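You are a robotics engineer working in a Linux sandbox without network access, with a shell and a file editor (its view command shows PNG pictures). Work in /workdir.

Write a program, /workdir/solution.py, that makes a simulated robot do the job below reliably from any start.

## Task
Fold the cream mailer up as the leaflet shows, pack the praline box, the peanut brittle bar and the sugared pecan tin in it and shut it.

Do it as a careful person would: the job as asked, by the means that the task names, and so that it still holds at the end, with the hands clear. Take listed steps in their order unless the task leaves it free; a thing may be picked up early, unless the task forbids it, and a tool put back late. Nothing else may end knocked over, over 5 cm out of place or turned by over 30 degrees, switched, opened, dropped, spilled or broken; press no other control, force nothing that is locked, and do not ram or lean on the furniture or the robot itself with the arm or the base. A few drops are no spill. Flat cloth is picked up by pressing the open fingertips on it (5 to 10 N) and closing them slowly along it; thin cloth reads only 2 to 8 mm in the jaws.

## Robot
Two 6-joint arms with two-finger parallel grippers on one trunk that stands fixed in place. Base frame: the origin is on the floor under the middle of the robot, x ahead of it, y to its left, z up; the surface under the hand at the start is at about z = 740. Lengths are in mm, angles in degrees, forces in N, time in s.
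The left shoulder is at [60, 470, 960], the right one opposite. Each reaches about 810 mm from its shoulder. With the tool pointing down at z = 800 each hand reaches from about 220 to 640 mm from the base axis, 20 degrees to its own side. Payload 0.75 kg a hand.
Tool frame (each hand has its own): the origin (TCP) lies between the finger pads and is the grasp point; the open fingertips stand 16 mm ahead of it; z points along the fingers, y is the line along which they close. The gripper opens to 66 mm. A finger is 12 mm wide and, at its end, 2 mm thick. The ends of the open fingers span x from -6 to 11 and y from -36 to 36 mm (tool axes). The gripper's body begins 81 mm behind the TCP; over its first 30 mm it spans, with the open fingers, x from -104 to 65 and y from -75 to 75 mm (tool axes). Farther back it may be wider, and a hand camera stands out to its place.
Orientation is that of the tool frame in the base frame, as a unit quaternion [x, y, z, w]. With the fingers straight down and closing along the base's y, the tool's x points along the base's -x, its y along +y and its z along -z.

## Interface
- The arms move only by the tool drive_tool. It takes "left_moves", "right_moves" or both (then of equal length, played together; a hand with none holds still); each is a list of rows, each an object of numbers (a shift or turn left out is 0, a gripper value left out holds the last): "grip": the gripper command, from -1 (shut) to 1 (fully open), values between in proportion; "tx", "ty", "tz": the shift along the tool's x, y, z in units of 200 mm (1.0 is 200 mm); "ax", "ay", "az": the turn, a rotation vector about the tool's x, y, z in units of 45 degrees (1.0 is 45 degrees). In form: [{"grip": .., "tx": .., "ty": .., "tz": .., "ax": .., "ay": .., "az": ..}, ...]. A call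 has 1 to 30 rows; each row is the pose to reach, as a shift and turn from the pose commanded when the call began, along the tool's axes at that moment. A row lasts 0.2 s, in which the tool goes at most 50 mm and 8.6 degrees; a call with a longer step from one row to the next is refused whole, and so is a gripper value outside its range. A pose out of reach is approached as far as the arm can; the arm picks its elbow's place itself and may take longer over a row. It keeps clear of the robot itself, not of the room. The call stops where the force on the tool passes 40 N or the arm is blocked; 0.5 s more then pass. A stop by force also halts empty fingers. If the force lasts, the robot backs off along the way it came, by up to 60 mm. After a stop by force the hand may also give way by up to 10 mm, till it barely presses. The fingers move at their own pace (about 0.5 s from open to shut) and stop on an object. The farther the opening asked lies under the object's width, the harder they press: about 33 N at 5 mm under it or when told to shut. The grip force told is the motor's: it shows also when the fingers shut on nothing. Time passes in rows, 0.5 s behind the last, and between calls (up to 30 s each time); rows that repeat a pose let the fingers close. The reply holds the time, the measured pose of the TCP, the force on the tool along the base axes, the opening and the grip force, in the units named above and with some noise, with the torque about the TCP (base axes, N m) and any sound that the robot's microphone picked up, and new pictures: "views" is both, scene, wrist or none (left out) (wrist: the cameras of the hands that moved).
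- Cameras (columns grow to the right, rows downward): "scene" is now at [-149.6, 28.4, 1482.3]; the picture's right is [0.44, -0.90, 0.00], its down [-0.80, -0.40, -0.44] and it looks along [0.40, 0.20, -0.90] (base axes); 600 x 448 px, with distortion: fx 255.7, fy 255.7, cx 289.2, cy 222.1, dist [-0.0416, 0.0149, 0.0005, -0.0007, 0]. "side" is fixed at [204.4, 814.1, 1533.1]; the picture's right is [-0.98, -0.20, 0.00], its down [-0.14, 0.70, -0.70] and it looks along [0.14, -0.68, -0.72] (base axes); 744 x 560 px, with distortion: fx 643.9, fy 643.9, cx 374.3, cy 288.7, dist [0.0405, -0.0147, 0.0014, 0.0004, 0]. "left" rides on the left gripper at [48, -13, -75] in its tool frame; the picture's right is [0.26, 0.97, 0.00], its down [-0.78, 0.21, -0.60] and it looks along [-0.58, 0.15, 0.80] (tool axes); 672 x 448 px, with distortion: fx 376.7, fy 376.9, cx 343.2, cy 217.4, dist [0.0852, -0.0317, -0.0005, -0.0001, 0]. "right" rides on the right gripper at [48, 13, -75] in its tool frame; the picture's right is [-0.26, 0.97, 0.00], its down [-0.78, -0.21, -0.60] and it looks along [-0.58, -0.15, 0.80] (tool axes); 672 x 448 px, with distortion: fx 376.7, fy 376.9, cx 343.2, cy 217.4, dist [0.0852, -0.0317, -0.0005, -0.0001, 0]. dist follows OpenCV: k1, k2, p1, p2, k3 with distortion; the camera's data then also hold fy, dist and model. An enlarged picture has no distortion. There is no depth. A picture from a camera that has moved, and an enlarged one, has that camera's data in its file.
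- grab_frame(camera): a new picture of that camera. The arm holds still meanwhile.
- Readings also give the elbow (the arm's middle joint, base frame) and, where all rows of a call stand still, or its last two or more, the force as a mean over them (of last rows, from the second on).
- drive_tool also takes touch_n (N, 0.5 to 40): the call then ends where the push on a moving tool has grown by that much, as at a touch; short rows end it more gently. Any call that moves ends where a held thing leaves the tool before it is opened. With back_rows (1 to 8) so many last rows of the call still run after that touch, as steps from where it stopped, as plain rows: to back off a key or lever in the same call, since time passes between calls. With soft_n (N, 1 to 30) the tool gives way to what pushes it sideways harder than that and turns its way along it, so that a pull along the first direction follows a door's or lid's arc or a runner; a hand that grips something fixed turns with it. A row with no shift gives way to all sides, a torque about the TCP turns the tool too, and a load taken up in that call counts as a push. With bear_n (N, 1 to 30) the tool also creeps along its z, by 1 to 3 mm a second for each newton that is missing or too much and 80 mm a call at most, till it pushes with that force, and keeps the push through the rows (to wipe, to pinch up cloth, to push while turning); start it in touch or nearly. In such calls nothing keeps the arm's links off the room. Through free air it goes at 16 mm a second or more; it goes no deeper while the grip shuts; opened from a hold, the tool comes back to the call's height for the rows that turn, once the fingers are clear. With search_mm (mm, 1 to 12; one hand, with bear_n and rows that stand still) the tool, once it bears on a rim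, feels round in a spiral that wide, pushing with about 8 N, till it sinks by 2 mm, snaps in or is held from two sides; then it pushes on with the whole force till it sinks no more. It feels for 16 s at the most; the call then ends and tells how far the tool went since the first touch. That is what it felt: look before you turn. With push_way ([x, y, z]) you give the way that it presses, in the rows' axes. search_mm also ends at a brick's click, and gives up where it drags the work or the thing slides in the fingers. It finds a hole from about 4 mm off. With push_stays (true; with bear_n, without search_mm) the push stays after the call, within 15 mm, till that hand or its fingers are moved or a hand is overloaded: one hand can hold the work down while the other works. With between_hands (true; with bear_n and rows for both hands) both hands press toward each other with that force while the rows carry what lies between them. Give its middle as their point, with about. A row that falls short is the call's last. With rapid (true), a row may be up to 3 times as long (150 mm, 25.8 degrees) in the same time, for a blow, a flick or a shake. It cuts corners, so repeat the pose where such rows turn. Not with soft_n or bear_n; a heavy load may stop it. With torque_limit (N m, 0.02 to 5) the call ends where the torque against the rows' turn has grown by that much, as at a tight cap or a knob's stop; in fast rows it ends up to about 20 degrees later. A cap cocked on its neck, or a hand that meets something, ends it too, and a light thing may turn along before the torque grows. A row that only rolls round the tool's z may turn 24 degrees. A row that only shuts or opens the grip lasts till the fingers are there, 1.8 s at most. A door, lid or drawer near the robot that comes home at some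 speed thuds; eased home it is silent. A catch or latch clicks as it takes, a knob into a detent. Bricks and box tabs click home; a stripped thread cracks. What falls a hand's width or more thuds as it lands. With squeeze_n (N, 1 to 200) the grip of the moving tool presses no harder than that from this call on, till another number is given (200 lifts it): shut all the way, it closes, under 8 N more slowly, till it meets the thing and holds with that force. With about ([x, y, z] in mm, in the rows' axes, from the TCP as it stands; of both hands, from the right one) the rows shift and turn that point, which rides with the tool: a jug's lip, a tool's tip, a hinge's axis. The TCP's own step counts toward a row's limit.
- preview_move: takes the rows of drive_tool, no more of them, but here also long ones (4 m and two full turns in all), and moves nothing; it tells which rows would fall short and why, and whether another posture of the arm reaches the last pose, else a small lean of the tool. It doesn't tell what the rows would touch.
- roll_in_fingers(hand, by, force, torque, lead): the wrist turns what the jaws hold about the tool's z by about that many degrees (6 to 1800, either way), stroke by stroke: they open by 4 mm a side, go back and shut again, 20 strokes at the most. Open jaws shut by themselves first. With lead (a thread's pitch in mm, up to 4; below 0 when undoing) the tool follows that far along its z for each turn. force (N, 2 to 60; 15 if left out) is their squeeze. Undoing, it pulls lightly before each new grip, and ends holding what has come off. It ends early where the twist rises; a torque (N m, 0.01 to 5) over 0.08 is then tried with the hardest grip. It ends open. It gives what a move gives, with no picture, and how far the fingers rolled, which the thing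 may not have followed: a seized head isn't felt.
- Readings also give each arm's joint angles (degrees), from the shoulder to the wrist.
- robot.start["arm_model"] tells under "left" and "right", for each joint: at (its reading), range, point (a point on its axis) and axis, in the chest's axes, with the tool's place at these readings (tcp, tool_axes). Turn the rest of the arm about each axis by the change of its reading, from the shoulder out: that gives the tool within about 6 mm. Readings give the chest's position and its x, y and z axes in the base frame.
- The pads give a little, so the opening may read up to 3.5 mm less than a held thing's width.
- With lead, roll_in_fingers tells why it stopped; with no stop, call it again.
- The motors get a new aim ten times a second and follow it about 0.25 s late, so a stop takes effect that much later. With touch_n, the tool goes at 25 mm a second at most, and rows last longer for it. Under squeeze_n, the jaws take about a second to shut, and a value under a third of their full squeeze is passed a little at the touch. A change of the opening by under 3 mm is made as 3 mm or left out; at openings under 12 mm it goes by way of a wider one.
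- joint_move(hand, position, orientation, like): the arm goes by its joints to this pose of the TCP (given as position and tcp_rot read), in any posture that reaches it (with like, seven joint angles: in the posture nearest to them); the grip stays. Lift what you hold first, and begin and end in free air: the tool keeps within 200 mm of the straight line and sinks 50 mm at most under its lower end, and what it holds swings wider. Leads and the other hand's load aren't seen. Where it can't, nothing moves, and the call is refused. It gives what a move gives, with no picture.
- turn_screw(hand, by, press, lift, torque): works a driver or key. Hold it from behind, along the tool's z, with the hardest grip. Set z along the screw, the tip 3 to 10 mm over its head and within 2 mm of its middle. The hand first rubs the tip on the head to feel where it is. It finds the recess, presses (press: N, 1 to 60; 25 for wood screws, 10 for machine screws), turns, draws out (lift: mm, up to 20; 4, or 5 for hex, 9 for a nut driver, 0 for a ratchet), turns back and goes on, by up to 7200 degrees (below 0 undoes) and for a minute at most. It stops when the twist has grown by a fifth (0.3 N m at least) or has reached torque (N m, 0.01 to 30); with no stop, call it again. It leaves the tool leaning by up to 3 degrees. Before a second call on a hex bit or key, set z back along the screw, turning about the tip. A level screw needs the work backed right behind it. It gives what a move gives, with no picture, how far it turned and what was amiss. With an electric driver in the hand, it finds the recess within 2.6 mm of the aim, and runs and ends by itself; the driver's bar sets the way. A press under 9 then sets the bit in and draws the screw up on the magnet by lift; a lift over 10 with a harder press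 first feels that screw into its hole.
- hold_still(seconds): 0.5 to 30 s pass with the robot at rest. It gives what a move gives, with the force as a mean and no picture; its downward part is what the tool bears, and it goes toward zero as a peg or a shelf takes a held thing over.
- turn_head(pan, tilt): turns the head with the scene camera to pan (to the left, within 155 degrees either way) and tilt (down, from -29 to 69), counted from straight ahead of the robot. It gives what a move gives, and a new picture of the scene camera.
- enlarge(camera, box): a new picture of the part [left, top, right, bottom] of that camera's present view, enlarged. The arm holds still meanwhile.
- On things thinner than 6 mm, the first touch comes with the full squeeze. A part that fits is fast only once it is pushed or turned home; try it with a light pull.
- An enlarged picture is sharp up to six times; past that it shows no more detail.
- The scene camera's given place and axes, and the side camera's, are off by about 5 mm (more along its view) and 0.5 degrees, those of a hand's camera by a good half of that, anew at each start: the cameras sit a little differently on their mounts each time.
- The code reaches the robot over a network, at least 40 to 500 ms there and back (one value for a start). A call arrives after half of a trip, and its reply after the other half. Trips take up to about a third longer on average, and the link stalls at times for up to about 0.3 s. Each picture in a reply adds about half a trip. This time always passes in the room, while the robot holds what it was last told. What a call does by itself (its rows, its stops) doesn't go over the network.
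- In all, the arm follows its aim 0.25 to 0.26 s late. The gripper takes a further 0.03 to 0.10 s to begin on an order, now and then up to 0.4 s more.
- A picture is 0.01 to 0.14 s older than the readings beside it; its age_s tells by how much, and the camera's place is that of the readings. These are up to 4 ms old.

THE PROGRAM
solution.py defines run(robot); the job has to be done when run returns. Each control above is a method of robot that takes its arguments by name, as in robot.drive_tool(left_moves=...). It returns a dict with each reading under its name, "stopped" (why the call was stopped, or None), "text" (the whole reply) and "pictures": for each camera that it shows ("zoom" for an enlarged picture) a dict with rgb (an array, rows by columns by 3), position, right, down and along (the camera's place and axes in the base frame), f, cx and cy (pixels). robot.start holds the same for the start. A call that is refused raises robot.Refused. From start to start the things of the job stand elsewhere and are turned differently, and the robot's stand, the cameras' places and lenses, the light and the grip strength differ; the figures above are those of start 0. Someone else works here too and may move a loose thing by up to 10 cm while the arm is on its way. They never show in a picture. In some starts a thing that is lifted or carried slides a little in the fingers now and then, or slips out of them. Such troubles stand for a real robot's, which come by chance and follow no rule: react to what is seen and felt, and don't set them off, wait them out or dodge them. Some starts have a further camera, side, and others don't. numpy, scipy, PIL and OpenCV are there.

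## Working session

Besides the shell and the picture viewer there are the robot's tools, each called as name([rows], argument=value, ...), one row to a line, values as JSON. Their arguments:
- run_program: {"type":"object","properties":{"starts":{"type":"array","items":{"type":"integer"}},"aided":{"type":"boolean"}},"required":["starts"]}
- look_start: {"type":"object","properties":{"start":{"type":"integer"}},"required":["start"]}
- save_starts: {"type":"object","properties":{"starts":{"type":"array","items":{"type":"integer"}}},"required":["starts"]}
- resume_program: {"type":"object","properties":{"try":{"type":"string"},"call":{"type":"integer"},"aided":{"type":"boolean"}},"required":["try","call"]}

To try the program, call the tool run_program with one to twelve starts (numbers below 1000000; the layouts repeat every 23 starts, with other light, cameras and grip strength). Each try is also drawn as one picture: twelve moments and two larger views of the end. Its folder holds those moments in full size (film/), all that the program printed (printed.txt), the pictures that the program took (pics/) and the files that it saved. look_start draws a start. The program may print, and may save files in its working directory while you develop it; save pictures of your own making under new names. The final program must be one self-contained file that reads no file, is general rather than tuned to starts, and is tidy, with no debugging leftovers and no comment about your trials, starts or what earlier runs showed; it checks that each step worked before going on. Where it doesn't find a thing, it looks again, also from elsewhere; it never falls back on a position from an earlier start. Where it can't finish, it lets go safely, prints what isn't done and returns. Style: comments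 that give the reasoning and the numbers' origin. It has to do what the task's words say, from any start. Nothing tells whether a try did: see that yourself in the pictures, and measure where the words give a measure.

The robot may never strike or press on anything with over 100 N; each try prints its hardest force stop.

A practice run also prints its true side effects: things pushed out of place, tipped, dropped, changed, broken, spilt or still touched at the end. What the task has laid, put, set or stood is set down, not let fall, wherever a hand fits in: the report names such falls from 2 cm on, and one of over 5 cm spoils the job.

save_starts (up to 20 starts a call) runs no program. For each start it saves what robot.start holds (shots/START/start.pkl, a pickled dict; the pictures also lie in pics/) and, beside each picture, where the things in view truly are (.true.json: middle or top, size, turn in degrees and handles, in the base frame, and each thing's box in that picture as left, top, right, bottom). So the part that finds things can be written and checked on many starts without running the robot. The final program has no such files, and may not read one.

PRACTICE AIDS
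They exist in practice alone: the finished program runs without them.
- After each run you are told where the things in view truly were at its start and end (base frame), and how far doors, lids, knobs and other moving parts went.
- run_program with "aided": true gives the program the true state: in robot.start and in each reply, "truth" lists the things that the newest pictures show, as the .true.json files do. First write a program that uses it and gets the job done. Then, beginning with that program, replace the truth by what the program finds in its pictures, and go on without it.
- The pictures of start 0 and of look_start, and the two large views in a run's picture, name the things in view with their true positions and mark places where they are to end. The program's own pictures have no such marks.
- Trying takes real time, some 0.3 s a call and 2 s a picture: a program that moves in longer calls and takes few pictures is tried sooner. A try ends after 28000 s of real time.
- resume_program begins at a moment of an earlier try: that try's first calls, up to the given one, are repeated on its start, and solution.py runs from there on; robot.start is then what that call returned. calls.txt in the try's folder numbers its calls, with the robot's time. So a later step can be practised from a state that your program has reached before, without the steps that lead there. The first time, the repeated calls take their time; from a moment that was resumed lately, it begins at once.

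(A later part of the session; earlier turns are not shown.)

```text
truly, at the start (base frame, mm): cream mailer middle [323.0, 45.0, 741.0], turned -109.0 degrees; praline box middle [503.0, 301.0, 748.0], turned -162.0 degrees; cream mailer inside top [327.0, 44.0, 743.0], turned -109.0 degrees; peanut brittle bar middle [404.0, -244.0, 748.0], turned -141.0 degrees; sugared pecan tin middle [536.0, -156.0, 748.0], turned -4.0 degrees; cream mailer right lid wing middle [430.0, -102.0, 741.0], turned to 0.0 degrees (shut 90.0, open 0.0); cream mailer right back ear middle [358.0, -82.0, 741.0], turned to 0.0 degrees (shut 90.0, open 0.0); cream mailer right wall top middle [272.0, -106.0, 741.0], turned to -0.0 degrees (shut 90.0, open 0.0); cream mailer right inner wall middle [261.0, -138.0, 741.0], turned to -0.0 degrees (shut 90.0, open 0.0); cream mailer right outer wall middle [283.0, -73.0, 741.0], turned to -0.0 degrees (shut 90.0, open 0.0); cream mailer lid middle [465.0, -4.0, 741.0], turned to -0.0 degrees (shut 90.0, open 0.0); cream mailer back wall middle [395.0, 20.0, 741.0], turned to -0.0 degrees (shut 90.0, open 0.0); cream mailer left front ear middle [289.0, 172.0, 741.0], turned to -0.0 degrees (shut 90.0, open 0.0); cream mailer left outer wall middle [364.0, 163.0, 741.0], turned to -0.0 degrees (shut 90.0, open 0.0); cream mailer tuck flap middle [531.0, -26.0, 741.0], turned to -0.0 degrees (shut 90.0, open 0.0); cream mailer left wall top middle [375.0, 196.0, 741.0], turned to -0.0 degrees (shut 90.0, open 0.0)
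truly, at the end (base frame, mm): cream mailer middle [371.0, 1.0, 741.0], turned -91.0 degrees; praline box middle [382.0, 2.0, 751.0], turned 90.0 degrees; cream mailer inside top [375.0, 1.0, 743.0], turned -91.0 degrees; peanut brittle bar middle [375.0, 3.0, 767.0], turned -90.0 degrees; sugared pecan tin middle [376.0, 3.0, 783.0], turned 50.0 degrees; cream mailer right wall top middle [370.0, -89.0, 805.0], turned to 80.5 degrees (shut 90.0, open 0.0); cream mailer left wall top middle [372.0, 91.0, 805.0], turned to 82.1 degrees (shut 90.0, open 0.0); cream mailer right front ear middle [344.0, -89.0, 772.0], turned to 89.3 degrees (shut 90.0, open 0.0); cream mailer left front ear middle [347.0, 91.0, 772.0], turned to 89.3 degrees (shut 90.0, open 0.0); cream mailer right outer wall middle [370.0, -93.0, 773.0], turned to 89.6 degrees (shut 90.0, open 0.0); cream mailer left outer wall middle [372.0, 94.0, 773.0], turned to 89.6 degrees (shut 90.0, open 0.0)
truly, parts that move: cream mailer right lid wing turns from 90 (shut) to 0 (open) degrees: 0 at the start, -0.3 to 172 on the way, 101.7 at the end; cream mailer right back ear turns from 90 (shut) to 0 (open) degrees: 0 at the start, -1.2 to 136.6 on the way, 89.4 at the end; cream mailer right wall top turns from 90 (shut) to 0 (open) degrees: -0 at the start, -0 to 89.9 on the way, 80.5 at the end; cream mailer right inner wall turns from 90 (shut) to 0 (open) degrees: -0 at the start, -0 to 109.7 on the way, 98.8 at the end; cream mailer right outer wall turns from 90 (shut) to 0 (open) degrees: -0 at the start, -0 to 90.4 on the way, 89.6 at the end; cream mailer lid turns from 90 (shut) to 0 (open) degrees: -0 at the start, -1.6 to 91.5 on the way, 91.5 at the end; cream mailer back wall turns from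 90 (shut) to 0 (open) degrees: -0 at the start, -0 to 140.5 on the way, 91 at the end; cream mailer left front ear turns from 90 (shut) to 0 (open) degrees: -0 at the start, -6.4 to 139.1 on the way, 89.3 at the end
again: lock the left side #515
Trying to pack the peanut brittle bar: the arm was stopped in row 12 (right hand): the held thing left the tool; the commanded pose is now the measured one
again: pack the peanut brittle bar #648
The mailer is folded, packed and shut.

start 53: the program ran to its end; ended at 1135 s after 718 calls; force stops 0; side effects: none; picture: runs/072_start53/film.png
truly, at the start (base frame, mm): cream mailer middle [337.0, -65.0, 741.0], turned -52.0 degrees; praline box middle [584.0, 300.0, 748.0], turned 10.0 degrees; cream mailer inside top [340.0, -62.0, 743.0], turned -52.0 degrees; peanut brittle bar middle [504.0, -276.0, 748.0], turned 68.0 degrees; sugared pecan tin middle [394.0, -312.0, 748.0], turned 43.0 degrees; cream mailer left outer wall middle [261.0, 34.0, 741.0], turned to -0.0 degrees (shut 90.0, open 0.0); cream mailer left back ear middle [329.0, 66.0, 741.0], turned to 0.0 degrees (shut 90.0, open 0.0); cream mailer left wall top middle [239.0, 61.0, 741.0], turned to -0.0 degrees (shut 90.0, open 0.0); cream mailer left inner wall middle [218.0, 88.0, 741.0], turned to -0.0 degrees (shut 90.0, open 0.0); cream mailer left front ear middle [212.0, -24.0, 741.0], turned to -0.0 degrees (shut 90.0, open 0.0); cream mailer left lid wing middle [390.0, 109.0, 741.0], turned to 0.0 degrees (shut 90.0, open 0.0); cream mailer back wall middle [397.0, -18.0, 741.0], turned to -0.0 degrees (shut 90.0, open 0.0); cream mailer front wall middle [278.0, -111.0, 741.0], turned to 0.0 degrees (shut 90.0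, open 0.0); cream mailer lid middle [455.0, 27.0, 741.0], turned to -0.0 degrees (shut 90.0, open 0.0); cream mailer right inner wall middle [456.0, -218.0, 741.0], turned to -0.0 degrees (shut 90.0, open 0.0); cream mailer right wall top middle [435.0, -191.0, 741.0], turned to -0.0 degrees (shut 90.0, open 0.0)
truly, at the end (base frame, mm): cream mailer middle [373.0, 0.0, 741.0], turned -89.0 degrees; praline box middle [383.0, -2.0, 751.0], turned -89.0 degrees; cream mailer inside top [377.0, 0.0, 743.0], turned -89.0 degrees; peanut brittle bar middle [378.0, -2.0, 767.0], turned 91.0 degrees; sugared pecan tin middle [379.0, 0.0, 783.0], turned 88.0 degrees; cream mailer left wall top middle [370.0, 90.0, 805.0], turned to 81.8 degrees (shut 90.0, open 0.0); cream mailer right wall top middle [375.0, -90.0, 805.0], turned to 82.2 degrees (shut 90.0, open 0.0); cream mailer left front ear middle [345.0, 89.0, 772.0], turned to 89.3 degrees (shut 90.0, open 0.0); cream mailer left outer wall middle [370.0, 93.0, 773.0], turned to 89.6 degrees (shut 90.0, open 0.0); cream mailer left inner wall middle [371.0, 86.0, 775.0], turned to 97.4 degrees (shut 90.0, open 0.0)
truly, parts that move: cream mailer left outer wall turns from 90 (shut) to 0 (open) degrees: -0 at the start, -0 to 90.5 on the way, 89.6 at the end; cream mailer left back ear turns from 90 (shut) to 0 (open) degrees: 0 at the start, -9.3 to 134.7 on the way, 89.4 at the end; cream mailer left wall top turns from 90 (shut) to 0 (open) degrees: -0 at the start, -0 to 93.1 on the way, 81.8 at the end; cream mailer left inner wall turns from 90 (shut) to 0 (open) degrees: -0 at the start, -0 to 103.7 on the way, 97.4 at the end; cream mailer left front ear turns from 90 (shut) to 0 (open) degrees: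 -0 at the start, -14.3 to 140.6 on the way, 89.3 at the end; cream mailer left lid wing turns from 90 (shut) to 0 (open) degrees: 0 at the start, -1.1 to 172 on the way, 101.9 at the end; cream mailer back wall turns from 90 (shut) to 0 (open) degrees: -0 at the start, -0 to 140.7 on the way, 91 at the end; cream mailer front wall turns from 90 (shut) to 0 (open) degrees: 0 at the start, 0 to 141.7 on the way, 89.3 at the end
The mailer is folded, packed and shut.

start 56: the program ran to its end; ended at 1092 s after 686 calls; force stops 0; side effects: none; picture: runs/072_start56/film.png
truly, at the start (base frame, mm): cream mailer middle [348.0, 99.0, 741.0], turned -91.0 degrees; praline box middle [539.0, 322.0, 748.0], turned 32.0 degrees; cream mailer inside top [352.0, 99.0, 743.0], turned -91.0 degrees; peanut brittle bar middle [482.0, -112.0, 748.0], turned -41.0 degrees; sugared pecan tin middle [449.0, -289.0, 748.0], turned -160.0 degrees; cream mailer left outer wall middle [351.0, 224.0, 741.0], turned to -0.0 degrees (shut 90.0, open 0.0); cream mailer left back ear middle [424.0, 206.0, 741.0], turned to 0.0 degrees (shut 90.0, open 0.0); cream mailer left wall top middle [351.0, 258.0, 741.0], turned to -0.0 degrees (shut 90.0, open 0.0); cream mailer back wall middle [424.0, 97.0, 741.0], turned to -0.0 degrees (shut 90.0, open 0.0); cream mailer left front ear middle [277.0, 209.0, 741.0], turned to -0.0 degrees (shut 90.0, open 0.0); cream mailer left inner wall middle [352.0, 292.0, 741.0], turned to -0.0 degrees (shut 90.0, open 0.0); cream mailer left lid wing middle [499.0, 200.0, 741.0], turned to 0.0 degrees (shut 90.0, open 0.0); cream mailer front wall middle [273.0, 100.0, 741.0], turned to 0.0 degrees (shut 90.0, open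 0.0); cream mailer lid middle [498.0, 96.0, 741.0], turned to -0.0 degrees (shut 90.0, open 0.0); cream mailer right back ear middle [420.0, -12.0, 741.0], turned to 0.0 degrees (shut 90.0, open 0.0); cream mailer tuck flap middle [568.0, 94.0, 741.0], turned to -0.0 degrees (shut 90.0, open 0.0)
truly, at the end (base frame, mm): cream mailer middle [376.0, 3.0, 741.0], turned -90.0 degrees; praline box middle [387.0, 0.0, 751.0], turned -90.0 degrees; cream mailer inside top [380.0, 3.0, 743.0], turned -90.0 degrees; peanut brittle bar middle [381.0, 3.0, 767.0], turned 91.0 degrees; sugared pecan tin middle [383.0, 4.0, 783.0], turned -95.0 degrees; cream mailer left wall top middle [376.0, 93.0, 805.0], turned to 80.7 degrees (shut 90.0, open 0.0); cream mailer right wall top middle [377.0, -88.0, 805.0], turned to 80.9 degrees (shut 90.0, open 0.0); cream mailer left front ear middle [350.0, 93.0, 772.0], turned to 89.3 degrees (shut 90.0, open 0.0); cream mailer left outer wall middle [376.0, 96.0, 773.0], turned to 89.6 degrees (shut 90.0, open 0.0); cream mailer right front ear middle [352.0, -88.0, 772.0], turned to 89.3 degrees (shut 90.0, open 0.0); cream mailer right outer wall middle [377.0, -91.0, 773.0], turned to 89.6 degrees (shut 90.0, open 0.0)
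truly, parts that move: cream mailer left outer wall turns from 90 (shut) to 0 (open) degrees: -0 at the start, -0 to 90.4 on the way, 89.6 at the end; cream mailer left back ear turns from 90 (shut) to 0 (open) degrees: 0 at the start, -8.5 to 136.7 on the way, 89.4 at the end; cream mailer left wall top turns from 90 (shut) to 0 (open) degrees: -0 at the start, -0 to 93 on the way, 80.7 at the end; cream mailer back wall turns from 90 (shut) to 0 (open) degrees: -0 at the start, -0 to 140.4 on the way, 91 at the end; cream mailer left front ear turns from 90 (shut) to 0 (open) degrees: -0 at the start, -17 to 139.3 on the way, 89.3 at the end; cream mailer left inner wall turns from 90 (shut) to 0 (open) degrees: -0 at the start, -0 to 109.8 on the way, 98.6 at the end; cream mailer left lid wing turns from 90 (shut) to 0 (open) degrees: 0 at the start, 0 to 172 on the way, 101.9 at the end; cream mailer front wall turns from 90 (shut) to 0 (open) degrees: 0 at the start, 0 to 142.5 on the way, 89.3 at the end
The mailer is folded, packed and shut.

start 57: the program ran to its end; ended at 1067 s after 642 calls; force stops 0; side effects: none; picture: runs/072_start57/film.png
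truly, at the start (base frame, mm): cream mailer middle [367.0, -64.0, 741.0], turned -98.0 degrees; praline box middle [527.0, 266.0, 748.0], turned -148.0 degrees; cream mailer inside top [371.0, -64.0, 743.0], turned -98.0 degrees; peanut brittle bar middle [430.0, -359.0, 748.0], turned 113.0 degrees; sugared pecan tin middle [616.0, -286.0, 748.0], turned -58.0 degrees; cream mailer left outer wall middle [383.0, 60.0, 741.0], turned to -0.0 degrees (shut 90.0, open 0.0); cream mailer left front ear middle [308.0, 54.0, 741.0], turned to -0.0 degrees (shut 90.0, open 0.0); cream mailer left wall top middle [388.0, 95.0, 741.0], turned to -0.0 degrees (shut 90.0, open 0.0); cream mailer left inner wall middle [392.0, 129.0, 741.0], turned to -0.0 degrees (shut 90.0, open 0.0); cream mailer right wall top middle [346.0, -222.0, 741.0], turned to -0.0 degrees (shut 90.0, open 0.0); cream mailer right inner wall middle [341.0, -256.0, 741.0], turned to -0.0 degrees (shut 90.0, open 0.0); cream mailer right back ear middle [426.0, -181.0, 741.0], turned to 0.0 degrees (shut 90.0, open 0.0); cream mailer right outer wall middle [350.0, -188.0, 741.0], turned to -0.0 degrees (shut 90.0, open 0.0); cream mailer left back ear middle [454.0, 35.0, 741.0], turned to 0.0 degrees (shut 90.0, open 0.0); cream mailer right lid wing middle [500.0, -187.0, 741.0], turned to 0.0 degrees (shut 90.0, open 0.0); cream mailer front wall middle [292.0, -54.0, 741.0], turned to -0.0 degrees (shut 90.0, open 0.0)
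truly, at the end (base frame, mm): cream mailer middle [379.0, -14.0, 741.0], turned -91.0 degrees; praline box middle [391.0, -13.0, 751.0], turned 89.0 degrees; cream mailer inside top [383.0, -14.0, 743.0], turned -91.0 degrees; sugared pecan tin middle [387.0, -12.0, 783.0], turned 12.0 degrees; cream mailer right wall top middle [378.0, -104.0, 805.0], turned to 81.7 degrees (shut 90.0, open 0.0); cream mailer right front ear middle [352.0, -103.0, 772.0], turned to 89.3 degrees (shut 90.0, open 0.0); cream mailer right outer wall middle [378.0, -107.0, 773.0], turned to 89.6 degrees (shut 90.0, open 0.0); cream mailer left wall top middle [381.0, 76.0, 805.0], turned to 80.4 degrees (shut 90.0, open 0.0); cream mailer right inner wall middle [378.0, -100.0, 775.0], turned to 97.6 degrees (shut 90.0, open 0.0)
truly, parts that move: cream mailer left outer wall turns from 90 (shut) to 0 (open) degrees: -0 at the start, -0 to 90.4 on the way, 89.6 at the end; cream mailer left front ear turns from 90 (shut) to 0 (open) degrees: -0 at the start, -11.5 to 139.4 on the way, 89.3 at the end; cream mailer left wall top turns from 90 (shut) to 0 (open) degrees: -0 at the start, -0 to 92.4 on the way, 80.4 at the end; cream mailer left inner wall turns from 90 (shut) to 0 (open) degrees: -0 at the start, -0.1 to 105.8 on the way, 98.8 at the end; cream mailer right wall top turns from 90 (shut) to 0 (open) degrees: -0 at the start, -0 to 91.8 on the way, 81.7 at the end; cream mailer right inner wall turns from 90 (shut) to 0 (open) degrees: -0 at the start, -0 to 103.3 on the way, 97.6 at the end; cream mailer right back ear turns from 90 (shut) to 0 (open) degrees: 0 at the start, -1.2 to 135.3 on the way, 89.4 at the end; cream mailer right outer wall turns from 90 (shut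) to 0 (open) degrees: -0 at the start, -0 to 90.4 on the way, 89.6 at the end
The mailer is folded, packed and shut.

start 58: the program ran to its end; ended at 1085 s after 744 calls; force stops 0; side effects: none; picture: runs/072_start58/film.png
truly, at the start (base frame, mm): cream mailer middle [362.0, -49.0, 741.0], turned -104.0 degrees; praline box middle [536.0, 154.0, 748.0], turned -32.0 degrees; cream mailer inside top [365.0, -50.0, 743.0], turned -104.0 degrees; peanut brittle bar middle [440.0, -444.0, 748.0], turned -101.0 degrees; sugared pecan tin middle [513.0, -302.0, 748.0], turned 0.0 degrees; cream mailer left front ear middle [316.0, 74.0, 741.0], turned to -0.0 degrees (shut 90.0, open 0.0); cream mailer left outer wall middle [391.0, 72.0, 741.0], turned to -0.0 degrees (shut 90.0, open 0.0); cream mailer front wall middle [289.0, -31.0, 741.0], turned to 0.0 degrees (shut 90.0, open 0.0); cream mailer left wall top middle [399.0, 106.0, 741.0], turned to -0.0 degrees (shut 90.0, open 0.0); cream mailer left back ear middle [459.0, 39.0, 741.0], turned to 0.0 degrees (shut 90.0, open 0.0); cream mailer back wall middle [435.0, -67.0, 741.0], turned to -0.0 degrees (shut 90.0, open 0.0); cream mailer left inner wall middle [407.0, 139.0, 741.0], turned to -0.0 degrees (shut 90.0, open 0.0); cream mailer left lid wing middle [531.0, 17.0, 741.0], turned to 0.0 degrees (shut 90.0, open 0.0); cream mailer right front ear middle [264.0, -137.0, 741.0], turned to -0.0 degrees (shut 90.0, open 0.0); cream mailer lid middle [507.0, -84.0, 741.0], turned to -0.0 degrees (shut 90.0, open 0.0); cream mailer right outer wall middle [332.0, -171.0, 741.0], turned to -0.0 degrees (shut 90.0, open 0.0)
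truly, at the end (base frame, mm): cream mailer middle [376.0, 1.0, 741.0], turned -90.0 degrees; praline box middle [390.0, 3.0, 751.0], turned -90.0 degrees; cream mailer inside top [380.0, 1.0, 743.0], turned -90.0 degrees; peanut brittle bar middle [383.0, 3.0, 767.0], turned -90.0 degrees; sugared pecan tin middle [383.0, 4.0, 783.0], turned 68.0 degrees; cream mailer right wall top middle [377.0, -89.0, 805.0], turned to 80.0 degrees (shut 90.0, open 0.0); cream mailer left wall top middle [376.0, 91.0, 805.0], turned to 82.0 degrees (shut 90.0, open 0.0); cream mailer right front ear middle [351.0, -89.0, 772.0], turned to 89.3 degrees (shut 90.0, open 0.0); cream mailer right outer wall middle [377.0, -92.0, 773.0], turned to 89.6 degrees (shut 90.0, open 0.0); cream mailer left front ear middle [351.0, 91.0, 772.0], turned to 89.3 degrees (shut 90.0, open 0.0); cream mailer left outer wall middle [376.0, 95.0, 773.0], turned to 89.6 degrees (shut 90.0, open 0.0); cream mailer right inner wall middle [377.0, -85.0, 775.0], turned to 99.2 degrees (shut 90.0, open 0.0)
truly, parts that move: cream mailer left front ear turns from 90 (shut) to 0 (open) degrees: -0 at the start, -10.7 to 144 on the way, 89.3 at the end; cream mailer left outer wall turns from 90 (shut) to 0 (open) degrees: -0 at the start, -0.4 to 90.5 on the way, 89.6 at the end; cream mailer front wall turns from 90 (shut) to 0 (open) degrees: 0 at the start, -0.2 to 140 on the way, 89.3 at the end; cream mailer left wall top turns from 90 (shut) to 0 (open) degrees: -0 at the start, -0 to 93.8 on the way, 82 at the end; cream mailer left back ear turns from 90 (shut) to 0 (open) degrees: 0 at the start, -9.2 to 130.5 on the way, 89.4 at the end; cream mailer back wall turns from 90 (shut) to 0 (open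) degrees: -0 at the start, -0 to 140.7 on the way, 91 at the end; cream mailer left inner wall turns from 90 (shut) to 0 (open) degrees: -0 at the start, -0.1 to 110.1 on the way, 97.3 at the end; cream mailer left lid wing turns from 90 (shut) to 0 (open) degrees: 0 at the start, -0.9 to 172 on the way, 101.4 at the end
again: crease the back wall #174
again: fold the left back ear in #291
The mailer is folded, packed and shut.

start 63: the program ran to its end; ended at 1055 s after 722 calls; force stops 0; side effects: none; picture: runs/072_start63/film.png
truly, at the start (base frame, mm): cream mailer middle [331.0, -211.0, 741.0], turned -110.0 degrees; praline box middle [546.0, 229.0, 748.0], turned -71.0 degrees; cream mailer inside top [335.0, -213.0, 743.0], turned -110.0 degrees; peanut brittle bar middle [353.0, -421.0, 748.0], turned 97.0 degrees; sugared pecan tin middle [518.0, -454.0, 748.0], turned 78.0 degrees; cream mailer left front ear middle [299.0, -84.0, 741.0], turned to -0.0 degrees (shut 90.0, open 0.0); cream mailer left wall top middle [386.0, -61.0, 741.0], turned to -0.0 degrees (shut 90.0, open 0.0); cream mailer left outer wall middle [374.0, -94.0, 741.0], turned to -0.0 degrees (shut 90.0, open 0.0); cream mailer left inner wall middle [398.0, -29.0, 741.0], turned to -0.0 degrees (shut 90.0, open 0.0); cream mailer front wall middle [261.0, -185.0, 741.0], turned to 0.0 degrees (shut 90.0, open 0.0); cream mailer left back ear middle [438.0, -134.0, 741.0], turned to 0.0 degrees (shut 90.0, open 0.0); cream mailer right inner wall middle [264.0, -393.0, 741.0], turned to -0.0 degrees (shut 90.0, open 0.0); cream mailer right wall top middle [276.0, -361.0, 741.0], turned to -0.0 degrees (shut 90.0, open 0.0); cream mailer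 right back ear middle [363.0, -339.0, 741.0], turned to 0.0 degrees (shut 90.0, open 0.0); cream mailer right outer wall middle [288.0, -329.0, 741.0], turned to -0.0 degrees (shut 90.0, open 0.0); cream mailer back wall middle [402.0, -237.0, 741.0], turned to -0.0 degrees (shut 90.0, open 0.0)
truly, at the end (base frame, mm): cream mailer middle [369.0, -1.0, 741.0], turned -90.0 degrees; praline box middle [380.0, -1.0, 751.0], turned -90.0 degrees; cream mailer inside top [373.0, -1.0, 743.0], turned -90.0 degrees; peanut brittle bar middle [374.0, 0.0, 767.0], turned -89.0 degrees; sugared pecan tin middle [375.0, 2.0, 783.0], turned 165.0 degrees; cream mailer right wall top middle [369.0, -91.0, 805.0], turned to 80.5 degrees (shut 90.0, open 0.0); cream mailer left wall top middle [370.0, 89.0, 805.0], turned to 80.2 degrees (shut 90.0, open 0.0); cream mailer right outer wall middle [369.0, -95.0, 773.0], turned to 89.6 degrees (shut 90.0, open 0.0); cream mailer left front ear middle [344.0, 89.0, 772.0], turned to 89.3 degrees (shut 90.0, open 0.0); cream mailer left outer wall middle [370.0, 92.0, 773.0], turned to 89.6 degrees (shut 90.0, open 0.0)
truly, parts that move: cream mailer left front ear turns from 90 (shut) to 0 (open) degrees: -0 at the start, -5.9 to 139.6 on the way, 89.3 at the end; cream mailer left wall top turns from 90 (shut) to 0 (open) degrees: -0 at the start, -0 to 85.3 on the way, 80.2 at the end; cream mailer left outer wall turns from 90 (shut) to 0 (open) degrees: -0 at the start, -0 to 90.5 on the way, 89.6 at the end; cream mailer left inner wall turns from 90 (shut) to 0 (open) degrees: -0 at the start, -0 to 109.5 on the way, 99.1 at the end; cream mailer front wall turns from 90 (shut) to 0 (open) degrees: 0 at the start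, 0 to 137.8 on the way, 89.3 at the end; cream mailer left back ear turns from 90 (shut) to 0 (open) degrees: 0 at the start, -9.5 to 135.7 on the way, 89.4 at the end; cream mailer right inner wall turns from 90 (shut) to 0 (open) degrees: -0 at the start, -0 to 108.7 on the way, 98.8 at the end; cream mailer right wall top turns from 90 (shut) to 0 (open) degrees: -0 at the start, -0 to 90.1 on the way, 80.5 at the end
again: crease the back wall #172
The mailer is folded, packed and shut.

start 65: the program ran to its end; ended at 1600 s after 889 calls; force stops 0; side effects: none; picture: runs/072_start65/film.png
truly, at the start (base frame, mm): cream mailer middle [378.0, 30.0, 741.0], turned -102.0 degrees; praline box middle [515.0, 326.0, 748.0], turned -179.0 degrees; cream mailer inside top [382.0, 30.0, 743.0], turned -102.0 degrees; peanut brittle bar middle [486.0, -223.0, 748.0], turned 97.0 degrees; sugared pecan tin middle [458.0, -336.0, 748.0], turned -88.0 degrees; cream mailer right inner wall middle [339.0, -159.0, 741.0], turned to -0.0 degrees (shut 90.0, open 0.0); cream mailer right wall top middle [346.0, -126.0, 741.0], turned to -0.0 degrees (shut 90.0, open 0.0); cream mailer right outer wall middle [353.0, -92.0, 741.0], turned to -0.0 degrees (shut 90.0, open 0.0); cream mailer right back ear middle [428.0, -91.0, 741.0], turned to 0.0 degrees (shut 90.0, open 0.0); cream mailer right front ear middle [284.0, -61.0, 741.0], turned to -0.0 degrees (shut 90.0, open 0.0); cream mailer right lid wing middle [502.0, -102.0, 741.0], turned to 0.0 degrees (shut 90.0, open 0.0); cream mailer left front ear middle [328.0, 152.0, 741.0], turned to -0.0 degrees (shut 90.0, open 0.0); cream mailer front wall middle [304.0, 46.0, 741.0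], turned to 0.0 degrees (shut 90.0, open 0.0); cream mailer left outer wall middle [403.0, 153.0, 741.0], turned to -0.0 degrees (shut 90.0, open 0.0); cream mailer left wall top middle [410.0, 187.0, 741.0], turned to -0.0 degrees (shut 90.0, open 0.0); cream mailer back wall middle [452.0, 15.0, 741.0], turned to -0.0 degrees (shut 90.0, open 0.0)
truly, at the end (base frame, mm): cream mailer middle [375.0, -3.0, 741.0], turned -89.0 degrees; praline box middle [386.0, -2.0, 751.0], turned 91.0 degrees; cream mailer inside top [379.0, -3.0, 743.0], turned -89.0 degrees; peanut brittle bar middle [381.0, -3.0, 767.0], turned 91.0 degrees; sugared pecan tin middle [381.0, -2.0, 783.0], turned -16.0 degrees; cream mailer left lid wing middle [414.0, 102.0, 846.0], turned to 0.3 degrees (shut 90.0, open 0.0); cream mailer right wall top middle [376.0, -93.0, 805.0], turned to 89.3 degrees (shut 90.0, open 0.0); cream mailer right lid wing middle [394.0, -80.0, 844.0], turned to 102.5 degrees (shut 90.0, open 0.0); cream mailer left wall top middle [374.0, 87.0, 805.0], turned to 85.3 degrees (shut 90.0, open 0.0); cream mailer right front ear middle [351.0, -93.0, 771.0], turned to 89.3 degrees (shut 90.0, open 0.0); cream mailer right outer wall middle [376.0, -96.0, 773.0], turned to 89.6 degrees (shut 90.0, open 0.0); cream mailer left front ear middle [349.0, 87.0, 771.0], turned to 89.3 degrees (shut 90.0, open 0.0); cream mailer left outer wall middle [374.0, 91.0, 773.0], turned to 89.6 degrees (shut 90.0, open 0.0)
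truly, parts that move: cream mailer right inner wall turns from 90 (shut) to 0 (open) degrees: -0 at the start, -0 to 110.4 on the way, 90.1 at the end; cream mailer right wall top turns from 90 (shut) to 0 (open) degrees: -0 at the start, -0 to 94.9 on the way, 89.3 at the end; cream mailer right outer wall turns from 90 (shut) to 0 (open) degrees: -0 at the start, -0 to 90.5 on the way, 89.6 at the end; cream mailer right back ear turns from 90 (shut) to 0 (open) degrees: 0 at the start, -1.2 to 138.5 on the way, 89.3 at the end; cream mailer right front ear turns from 90 (shut) to 0 (open) degrees: -0 at the start, -10.5 to 145.2 on the way, 89.3 at the end; cream mailer right lid wing turns from 90 (shut) to 0 (open) degrees: 0 at the start, -1.2 to 172 on the way, 102.5 at the end; cream mailer left front ear turns from 90 (shut) to 0 (open) degrees: -0 at the start, -10.5 to 139.1 on the way, 89.3 at the end; cream mailer front wall turns from 90 (shut) to 0 (open) degrees: 0 at the start, 0 to 139.9 on the way, 89.6 at the end
again: crease the back wall #145
again: lock the right side #407
again: lock the left side #576
Trying to crease the left wing: the left arm does not reach [399.  91. 844.], joints [ 49.  20. 113.  -9.   8.   3.]
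again: crease the left wing #839
Trying to crease the left wing: the left arm does not reach [399.  93. 844.], joints [ 48.  20. 114.   9.   7. -20.]
again: crease the left wing #864
Trying to crease the left wing: the left arm does not reach [402.  95. 844.], joints [ 46.  20. 114.  28.   7. -44.]
again: crease the left wing #889
stopped at crease the left wing

start 84: the program ran to its end; ended at 1292 s after 739 calls; force stops 0; side effects: none; picture: runs/072_start84/film.png
truly, at the start (base frame, mm): cream mailer middle [421.0, -22.0, 742.0], turned 31.0 degrees; praline box middle [407.0, 278.0, 748.0], turned 45.0 degrees; cream mailer inside top [418.0, -18.0, 743.0], turned 31.0 degrees; peanut brittle bar middle [431.0, -278.0, 748.0], turned 109.0 degrees; sugared pecan tin middle [423.0, -422.0, 748.0], turned -123.0 degrees; cream mailer lid middle [343.0, 106.0, 742.0], turned to 0.0 degrees (shut 90.0, open 0.0); cream mailer back wall middle [381.0, 43.0, 741.0], turned to 0.0 degrees (shut 90.0, open 0.0); cream mailer left front ear middle [366.0, -141.0, 742.0], turned to -0.0 degrees (shut 90.0, open 0.0); cream mailer left lid wing middle [254.0, 51.0, 742.0], turned to 0.0 degrees (shut 90.0, open 0.0); cream mailer left back ear middle [289.0, -15.0, 741.0], turned to 0.0 degrees (shut 90.0, open 0.0); cream mailer tuck flap middle [306.0, 166.0, 742.0], turned to -0.0 degrees (shut 90.0, open 0.0); cream mailer left wall top middle [284.0, -105.0, 742.0], turned to 0.0 degrees (shut 90.0, open 0.0); cream mailer left inner wall middle [255.0, -122.0, 742.0], turned to 0.0 degrees (shut 90.0, open 0.0); cream mailer left outer wall middle [314.0, -86.0, 742.0], turned to 0.0 degrees (shut 90.0, open 0.0); cream mailer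 right lid wing middle [433.0, 160.0, 742.0], turned to 0.0 degrees (shut 90.0, open 0.0); cream mailer right back ear middle [475.0, 98.0, 741.0], turned to -0.0 degrees (shut 90.0, open 0.0)
truly, at the end (base frame, mm): cream mailer middle [366.0, -5.0, 741.0], turned -92.0 degrees; praline box middle [377.0, -5.0, 751.0], turned 88.0 degrees; cream mailer inside top [370.0, -5.0, 743.0], turned -92.0 degrees; peanut brittle bar middle [370.0, -3.0, 767.0], turned -92.0 degrees; cream mailer right wall top middle [362.0, -95.0, 805.0], turned to 80.9 degrees (shut 90.0, open 0.0); cream mailer left wall top middle [370.0, 85.0, 805.0], turned to 81.0 degrees (shut 90.0, open 0.0); cream mailer right front ear middle [336.0, -94.0, 772.0], turned to 89.3 degrees (shut 90.0, open 0.0); cream mailer right outer wall middle [362.0, -99.0, 773.0], turned to 89.6 degrees (shut 90.0, open 0.0); cream mailer left front ear middle [344.0, 86.0, 772.0], turned to 89.3 degrees (shut 90.0, open 0.0); cream mailer left outer wall middle [370.0, 88.0, 773.0], turned to 89.6 degrees (shut 90.0, open 0.0)
truly, parts that move: cream mailer lid turns from 90 (shut) to 0 (open) degrees: 0 at the start, -1.6 to 91.5 on the way, 91.5 at the end; cream mailer back wall turns from 90 (shut) to 0 (open) degrees: 0 at the start, 0 to 140.2 on the way, 91 at the end; cream mailer left front ear turns from 90 (shut) to 0 (open) degrees: -0 at the start, -3.3 to 140.6 on the way, 89.3 at the end; cream mailer left lid wing turns from 90 (shut) to 0 (open) degrees: 0 at the start, -1.1 to 172 on the way, 102.3 at the end; cream mailer left back ear turns from 90 (shut) to 0 (open) degrees: 0 at the start, -8.1 to 136.8 on the way, 89.4 at the end; cream mailer tuck flap turns from 90 (shut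) to 0 (open) degrees: -0 at the start, -0.2 to 115.2 on the way, 88.1 at the end; cream mailer left wall top turns from 90 (shut) to 0 (open) degrees: 0 at the start, 0 to 90.2 on the way, 81 at the end; cream mailer left inner wall turns from 90 (shut) to 0 (open) degrees: 0 at the start, 0 to 107.4 on the way, 98.3 at the end
The mailer is folded, packed and shut.

start 85: the program ran to its end; ended at 1158 s after 718 calls; force stops 0; side effects: none; picture: runs/072_start85/film.png
truly, at the start (base frame, mm): cream mailer middle [350.0, 92.0, 741.0], turned -168.0 degrees; praline box middle [578.0, 393.0, 748.0], turned 176.0 degrees; cream mailer inside top [351.0, 88.0, 743.0], turned -168.0 degrees; peanut brittle bar middle [430.0, -236.0, 748.0], turned 171.0 degrees; sugared pecan tin middle [266.0, -235.0, 748.0], turned -44.0 degrees; cream mailer lid middle [381.0, -54.0, 741.0], turned to -0.0 degrees (shut 90.0, open 0.0); cream mailer right lid wing middle [278.0, -75.0, 741.0], turned to 0.0 degrees (shut 90.0, open 0.0); cream mailer tuck flap middle [395.0, -123.0, 741.0], turned to -0.0 degrees (shut 90.0, open 0.0); cream mailer back wall middle [365.0, 18.0, 741.0], turned to -0.0 degrees (shut 90.0, open 0.0); cream mailer right back ear middle [259.0, -3.0, 741.0], turned to 0.0 degrees (shut 90.0, open 0.0); cream mailer left lid wing middle [483.0, -31.0, 741.0], turned to 0.0 degrees (shut 90.0, open 0.0); cream mailer left back ear middle [472.0, 43.0, 741.0], turned to 0.0 degrees (shut 90.0, open 0.0); cream mailer right outer wall middle [227.0, 66.0, 741.0], turned to -0.0 degrees (shut 90.0, open 0.0); cream mailer right wall top middle [193.0, 59.0, 741.0], turned to -0.0 degrees (shut 90.0, open 0.0); cream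 mailer front wall middle [334.0, 166.0, 741.0], turned to -0.0 degrees (shut 90.0, open 0.0); cream mailer right inner wall middle [160.0, 52.0, 741.0], turned to -0.0 degrees (shut 90.0, open 0.0)
truly, at the end (base frame, mm): cream mailer middle [371.0, 3.0, 741.0], turned -89.0 degrees; praline box middle [382.0, 4.0, 751.0], turned 90.0 degrees; peanut brittle bar middle [375.0, 6.0, 767.0], turned -89.0 degrees; sugared pecan tin middle [377.0, 2.0, 783.0], turned -2.0 degrees; cream mailer left wall top middle [370.0, 93.0, 805.0], turned to 81.0 degrees (shut 90.0, open 0.0); cream mailer right wall top middle [372.0, -88.0, 805.0], turned to 80.6 degrees (shut 90.0, open 0.0); cream mailer left front ear middle [344.0, 92.0, 772.0], turned to 89.3 degrees (shut 90.0, open 0.0); cream mailer left outer wall middle [370.0, 96.0, 773.0], turned to 89.6 degrees (shut 90.0, open 0.0)
truly, parts that move: cream mailer lid turns from 90 (shut) to 0 (open) degrees: -0 at the start, -1.6 to 91.5 on the way, 91.5 at the end; cream mailer right lid wing turns from 90 (shut) to 0 (open) degrees: 0 at the start, -0.7 to 172 on the way, 101.8 at the end; cream mailer tuck flap turns from 90 (shut) to 0 (open) degrees: -0 at the start, -0.2 to 114.4 on the way, 88.1 at the end; cream mailer back wall turns from 90 (shut) to 0 (open) degrees: -0 at the start, -0 to 140.2 on the way, 91.1 at the end; cream mailer right back ear turns from 90 (shut) to 0 (open) degrees: 0 at the start, -1.1 to 137 on the way, 89.4 at the end; cream mailer left lid wing turns from 90 (shut) to 0 (open) degrees: 0 at the start, -1.4 to 172 on the way, 101.7 at the end; cream mailer left back ear turns from 90 (shut) to 0 (open) degrees: 0 at the start, -8.1 to 137.6 on the way, 89.4 at the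 end; cream mailer right outer wall turns from 90 (shut) to 0 (open) degrees: -0 at the start, -0 to 90.4 on the way, 89.6 at the end
The mailer is folded, packed and shut.
```

```bash
cd /workdir && cp -r src old/src_072 && grep -n "CAL\|^==" runs/072_start65/log.txt | cut -c1-120 | sed -n '1,8p' && awk '/== .*crease the left wing/{f++} f==1' runs/072_start65/log.txt | cut -c1-150 | head -20; awk '/== .*lock the right/{f=1} /== .*crease the left side/{f=0} f' runs/072_start65/log.txt | cut -c1-130 | grep -v "feel_down\|press_ridge"
```

```text
1:== #0 t0 find the mailer
3:CAL [-0.1  0.6 -0.7  0.   1.1  2.1] [ 0.3  0.6 -0.8 -0.5  0.8  0.6] [-0.   0.5 -0.6 -2.   2.9  5.5] (array([-0.9,  0. 
4:== #43 t67 lay the blank straight
24:== #109 t161 crease the back wall
37:== #145 t240 crease the back wall
53:== #183 t320 crease the front wall
64:== #207 t363 fold the front wall up
69:== #219 t399 fold the back wall up
== #809 t1462 crease the left wing
  #813 SEE q0.98 [367.4  -6.5] -91.4  ERR [-0.5  0.5] 0.4  (0s)
  #818 feel_down R 92,-16,65 e-0,-1,2 w44 |
  #820 feel_down R 90,-15,65 e-2,-0,6 w44 |
  #822 hold_top R 91,-15,65 e1,0,-0 w44 |
  #823 SEE q0.99 [368.4  -6.1] -91.2  ERR [0.2 0.4] 0.6  (0s)
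  #828 crease_wing L -101,42,106 e1,0,1 w2 |
  #828 crease_wing L -101,42,106 e1,0,1 w2 |
TROUBLE the left arm does not reach [399.  91. 844.], joints [ 49.  20. 113.  -9.   8.   3.]
  #830 retreat L -100,42,107 e1,1,1 w14 |
  #832 leave L -231,37,141 e-0,-0,-1 w14 | D=5
  #835 retreat R 90,-20,65 e-1,-3,0 w56 | mailer[371 -5  1 -91  0] box[383 -4 11 89  0] bar[377 -5 27 89  0] tin[377 -4 43 -17  0]
  #839 SEE q0.98 [369.9  -4.7] -90.7 K53 rW102 ERR [-0.   0.5] 0.4  (2s)
== #348 t702 lock the right side
  #355 roll_side R 85,-18,26 e-6,-0,6 w16 | ri=23 rT=89 rfe=89 ro=84 rbe=87 ri=88 ro=89 rT=81
  #357 wipe_down R 90,-18,28 e4,-0,2 w9 | ri=110 rT=70 rbe=89
  #359 wipe_down R 90,-19,25 e1,-1,-2 w9 | ri=103 rT=78
  #361 wipe_down R 90,-19,25 e1,-1,-3 w9 | ri=100 rT=80
  #363 wipe_down R 90,-19,25 e1,-1,-3 w9 |
  #365 wipe_down R 91,-19,24 e1,-1,-3 w9 | ri=97 rT=83
  #367 wipe_down R 91,-20,24 e1,-1,-4 w9 | ri=94 rT=86
  #369 wipe_down R 90,-20,24 e1,-1,-4 w9 | ri=92 rT=88
  #371 wipe_down R 90,-20,24 e-0,-0,0 w9 |
  #373 wipe_down R 93,-19,23 e2,0,-0 w30 |
  #383 press R 90,-20,66 e0,-0,0 w0 |
  #391 press R 88,-19,66 e1,0,-0 w0 |
  #401 press R 93,-21,65 e1,0,-0 w0 |
  #407 SEE q0.98 [375.1  -1.6] -90.6 ro90 rT98 ri81 rbe81 ERR [-1.1  0.7] 0.0 rT+9 ri-9 rbe-8 (2s)
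== #407 t792 lock the right side
  #412 roll_side R 88,-18,30 e0,0,-0 w36 |
  #414 wipe_down R 89,-19,29 e1,-1,-1 w8 | mailer[377 -3  2 -91  0]
  #416 wipe_down R 89,-18,28 e0,1,-1 w9 |
  #418 wipe_down R 89,-19,28 e0,0,-1 w9 |
  #420 wipe_down R 90,-19,27 e0,0,-2 w9 | ri=90 rT=90
  #422 wipe_down R 90,-20,24 e1,-1,-5 w9 |
  #424 wipe_down R 92,-22,18 e3,-3,-10 w10 | mailer[376 -5  4 -92  3]
  #426 wipe_down R 95,-23,15 e6,-4,-14 w14 |
  #430 wipe_down R 93,-21,14 e-2,2,-1 w10 | STOP stopped in row 5 (right hand): the held thing left the tool; mailer[374 -7  4 -92
  #432 wipe_down R 94,-20,14 e-1,4,-1 w30 | mailer[371 -7  1 -92  0]
  #440 press R 93,-20,66 e1,0,-0 w0 |
  #442 lift_off R 93,-21,71 e1,-0,-3 w0 |
  #450 press R 89,-21,65 e1,0,-0 w0 | rT=95 ri=85
  #460 press R 94,-19,65 e1,0,-0 w0 |
  #466 SEE q0.98 [368.4  -6.6] -92.1 ro90 rT100 ri79 ERR [-0.7  0.6] 0.1 rT+6 ri-6 rbe-8 (2s)
```

```bash
cd /workdir && for s in 58 63 65 47 50; do echo "-- $s"; grep CAL runs/072_start$s/log.txt | cut -c1-100; awk '/== .*crease the back/{f++} f==1' runs/072_start$s/log.txt | grep "feel_down\|scoop\|press" | head -9 | cut -c1-120; done; awk '/== .*left back ear/{f++} f==1' runs/072_start58/log.txt | grep "fold_ear" | cut -c1-150
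```

```text
-- 58
CAL [-2.4  0.8 -1.4  6.7  2.1  0.7] [ 0.9  0.9 -0.9 -3.6  1.  -1.8] [ 0.2  0.1 -0.2  4.7  6.9 -1.7] 
  #144 feel_down R 41,70,3 e-1,1,3 w0 |
  #146 press R 41,70,2 e0,0,-1 w0 |
  #152 feel_down L -15,-81,10 e-0,-1,3 w66 |
  #154 scoop L -15,-77,10 e0,-2,1 w66 |
  #156 scoop L -15,-77,15 e-0,-3,-1 w66 | mailer[376  5  3 -91  2]
  #158 scoop L -14,-79,10 e1,0,-0 w66 | mailer[376  5  2 -91  0]
  #160 scoop L -15,-77,9 e0,-2,0 w66 |
  #164 scoop L -17,50,155 e-2,0,-1 w66 |
-- 63
CAL [-1.3  0.1 -0.3  3.4  0.3 -1.1] [ 0.4  0.7 -0.7 -1.1  0.1  4.4] [ 0.8  0.2  0.3 -2.3  3.7  4.8] 
  #142 feel_down R 40,70,4 e-2,1,4 w0 | mailer[375 -2  2 -91  0]
  #144 press R 40,71,3 e-0,1,-1 w0 |
  #150 feel_down L -16,-81,10 e-1,-1,4 w66 |
  #152 scoop L -14,-75,10 e1,-1,1 w66 |
  #154 scoop L -17,-64,18 e-2,11,3 w66 |
  #156 scoop L -15,-78,11 e0,1,1 w66 |
  #158 scoop L -16,-75,8 e-1,-1,-0 w66 |
  #162 scoop L -16,50,154 e-1,0,-3 w66 |
-- 65
CAL [-0.1  0.6 -0.7  0.   1.1  2.1] [ 0.3  0.6 -0.8 -0.5  0.8  0.6] [-0.   0.5 -0.6 -2.   2.9  5.5] 
  #115 feel_down R 41,70,4 e-1,1,4 w0 |
  #117 press R 41,71,4 e-0,0,-1 w0 |
  #123 feel_down L -17,-83,10 e-2,-2,3 w66 |
  #125 scoop L -13,-75,11 e2,-1,3 w66 |
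  #127 scoop L -19,-63,17 e-4,11,1 w66 |
  #129 scoop L -16,-78,11 e-1,1,0 w66 |
  #131 scoop L -16,-76,9 e-1,-2,0 w66 |
  #135 scoop L -16,50,155 e-1,1,-1 w66 |
-- 47
CAL [ 0.2  0.4 -0.1  0.  -0.   2.4] [-1.2  0.3 -0.1  2.8  1.2  0.9] [ 0.5 -0.4  0.5  2.2  3.2  4.4] 
  #151 feel_down R 40,72,4 e-2,3,4 w0 |
  #153 press R 40,72,4 e-0,0,-1 w0 |
  #159 feel_down L -15,-81,10 e0,-0,4 w66 |
  #161 scoop L -14,-75,9 e1,-1,0 w66 |
  #163 scoop L -15,-75,16 e0,-0,0 w66 | mailer[377  0  3 -89  3] b=2
  #165 scoop L -15,-79,11 e0,0,1 w66 | mailer[377  0  2 -89  1]
  #167 scoop L -16,-74,9 e-1,0,0 w66 |
  #171 scoop L -13,45,153 e2,-5,-4 w66 | mailer[384  0 25 -89 32] f=7 b=32 ro=2 mailer[410  1 44 -89 75] b=75
  #200 feel_down R 17,23,4 e-3,-0,4 w0 |
-- 50
CAL [-0.2 -0.1 -0.1  1.1 -0.7 -0.2] [-0.1  0.2 -0.3  0.9 -1.   4.4] [ 0.3 -0.   0.  -3.9 -0.4 13.7] 
  #71 feel_down R 39,69,5 e-3,-0,5 w0 | mailer[367 -1  2 -90  0]
  #73 press R 39,69,5 e-0,0,-0 w0 |
  #79 scoop L -16,-74,6 e-1,0,-1 w66 |
  #81 scoop L -15,-73,12 e-0,1,-2 w66 | mailer[368 -1  3 -90  2] b=2
  #83 scoop L -15,-79,8 e0,0,-0 w66 |
  #85 scoop L -17,-72,5 e-2,2,-2 w66 | mailer[368 -1  2 -90  0]
  #89 scoop L -13,45,152 e2,-5,-3 w66 | mailer[375 -1 25 -91 32] f=7 b=32 mailer[401 -1 44 -91 75] b=75
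  #118 feel_down R 18,23,4 e-2,0,4 w0 |
  #120 press R 18,23,4 e-0,0,-0 w0 |
  #284 fold_ear L -91,48,28 e-22,26,4 w0 | mailer[374  6  2 -89  0] lbe=30 lW=6 b=97
  #287 fold_ear L -165,-0,36 e-0,-0,0 w0 | mailer[370  7  2 -88  0] lbe=13 lW=-1 b=82
```

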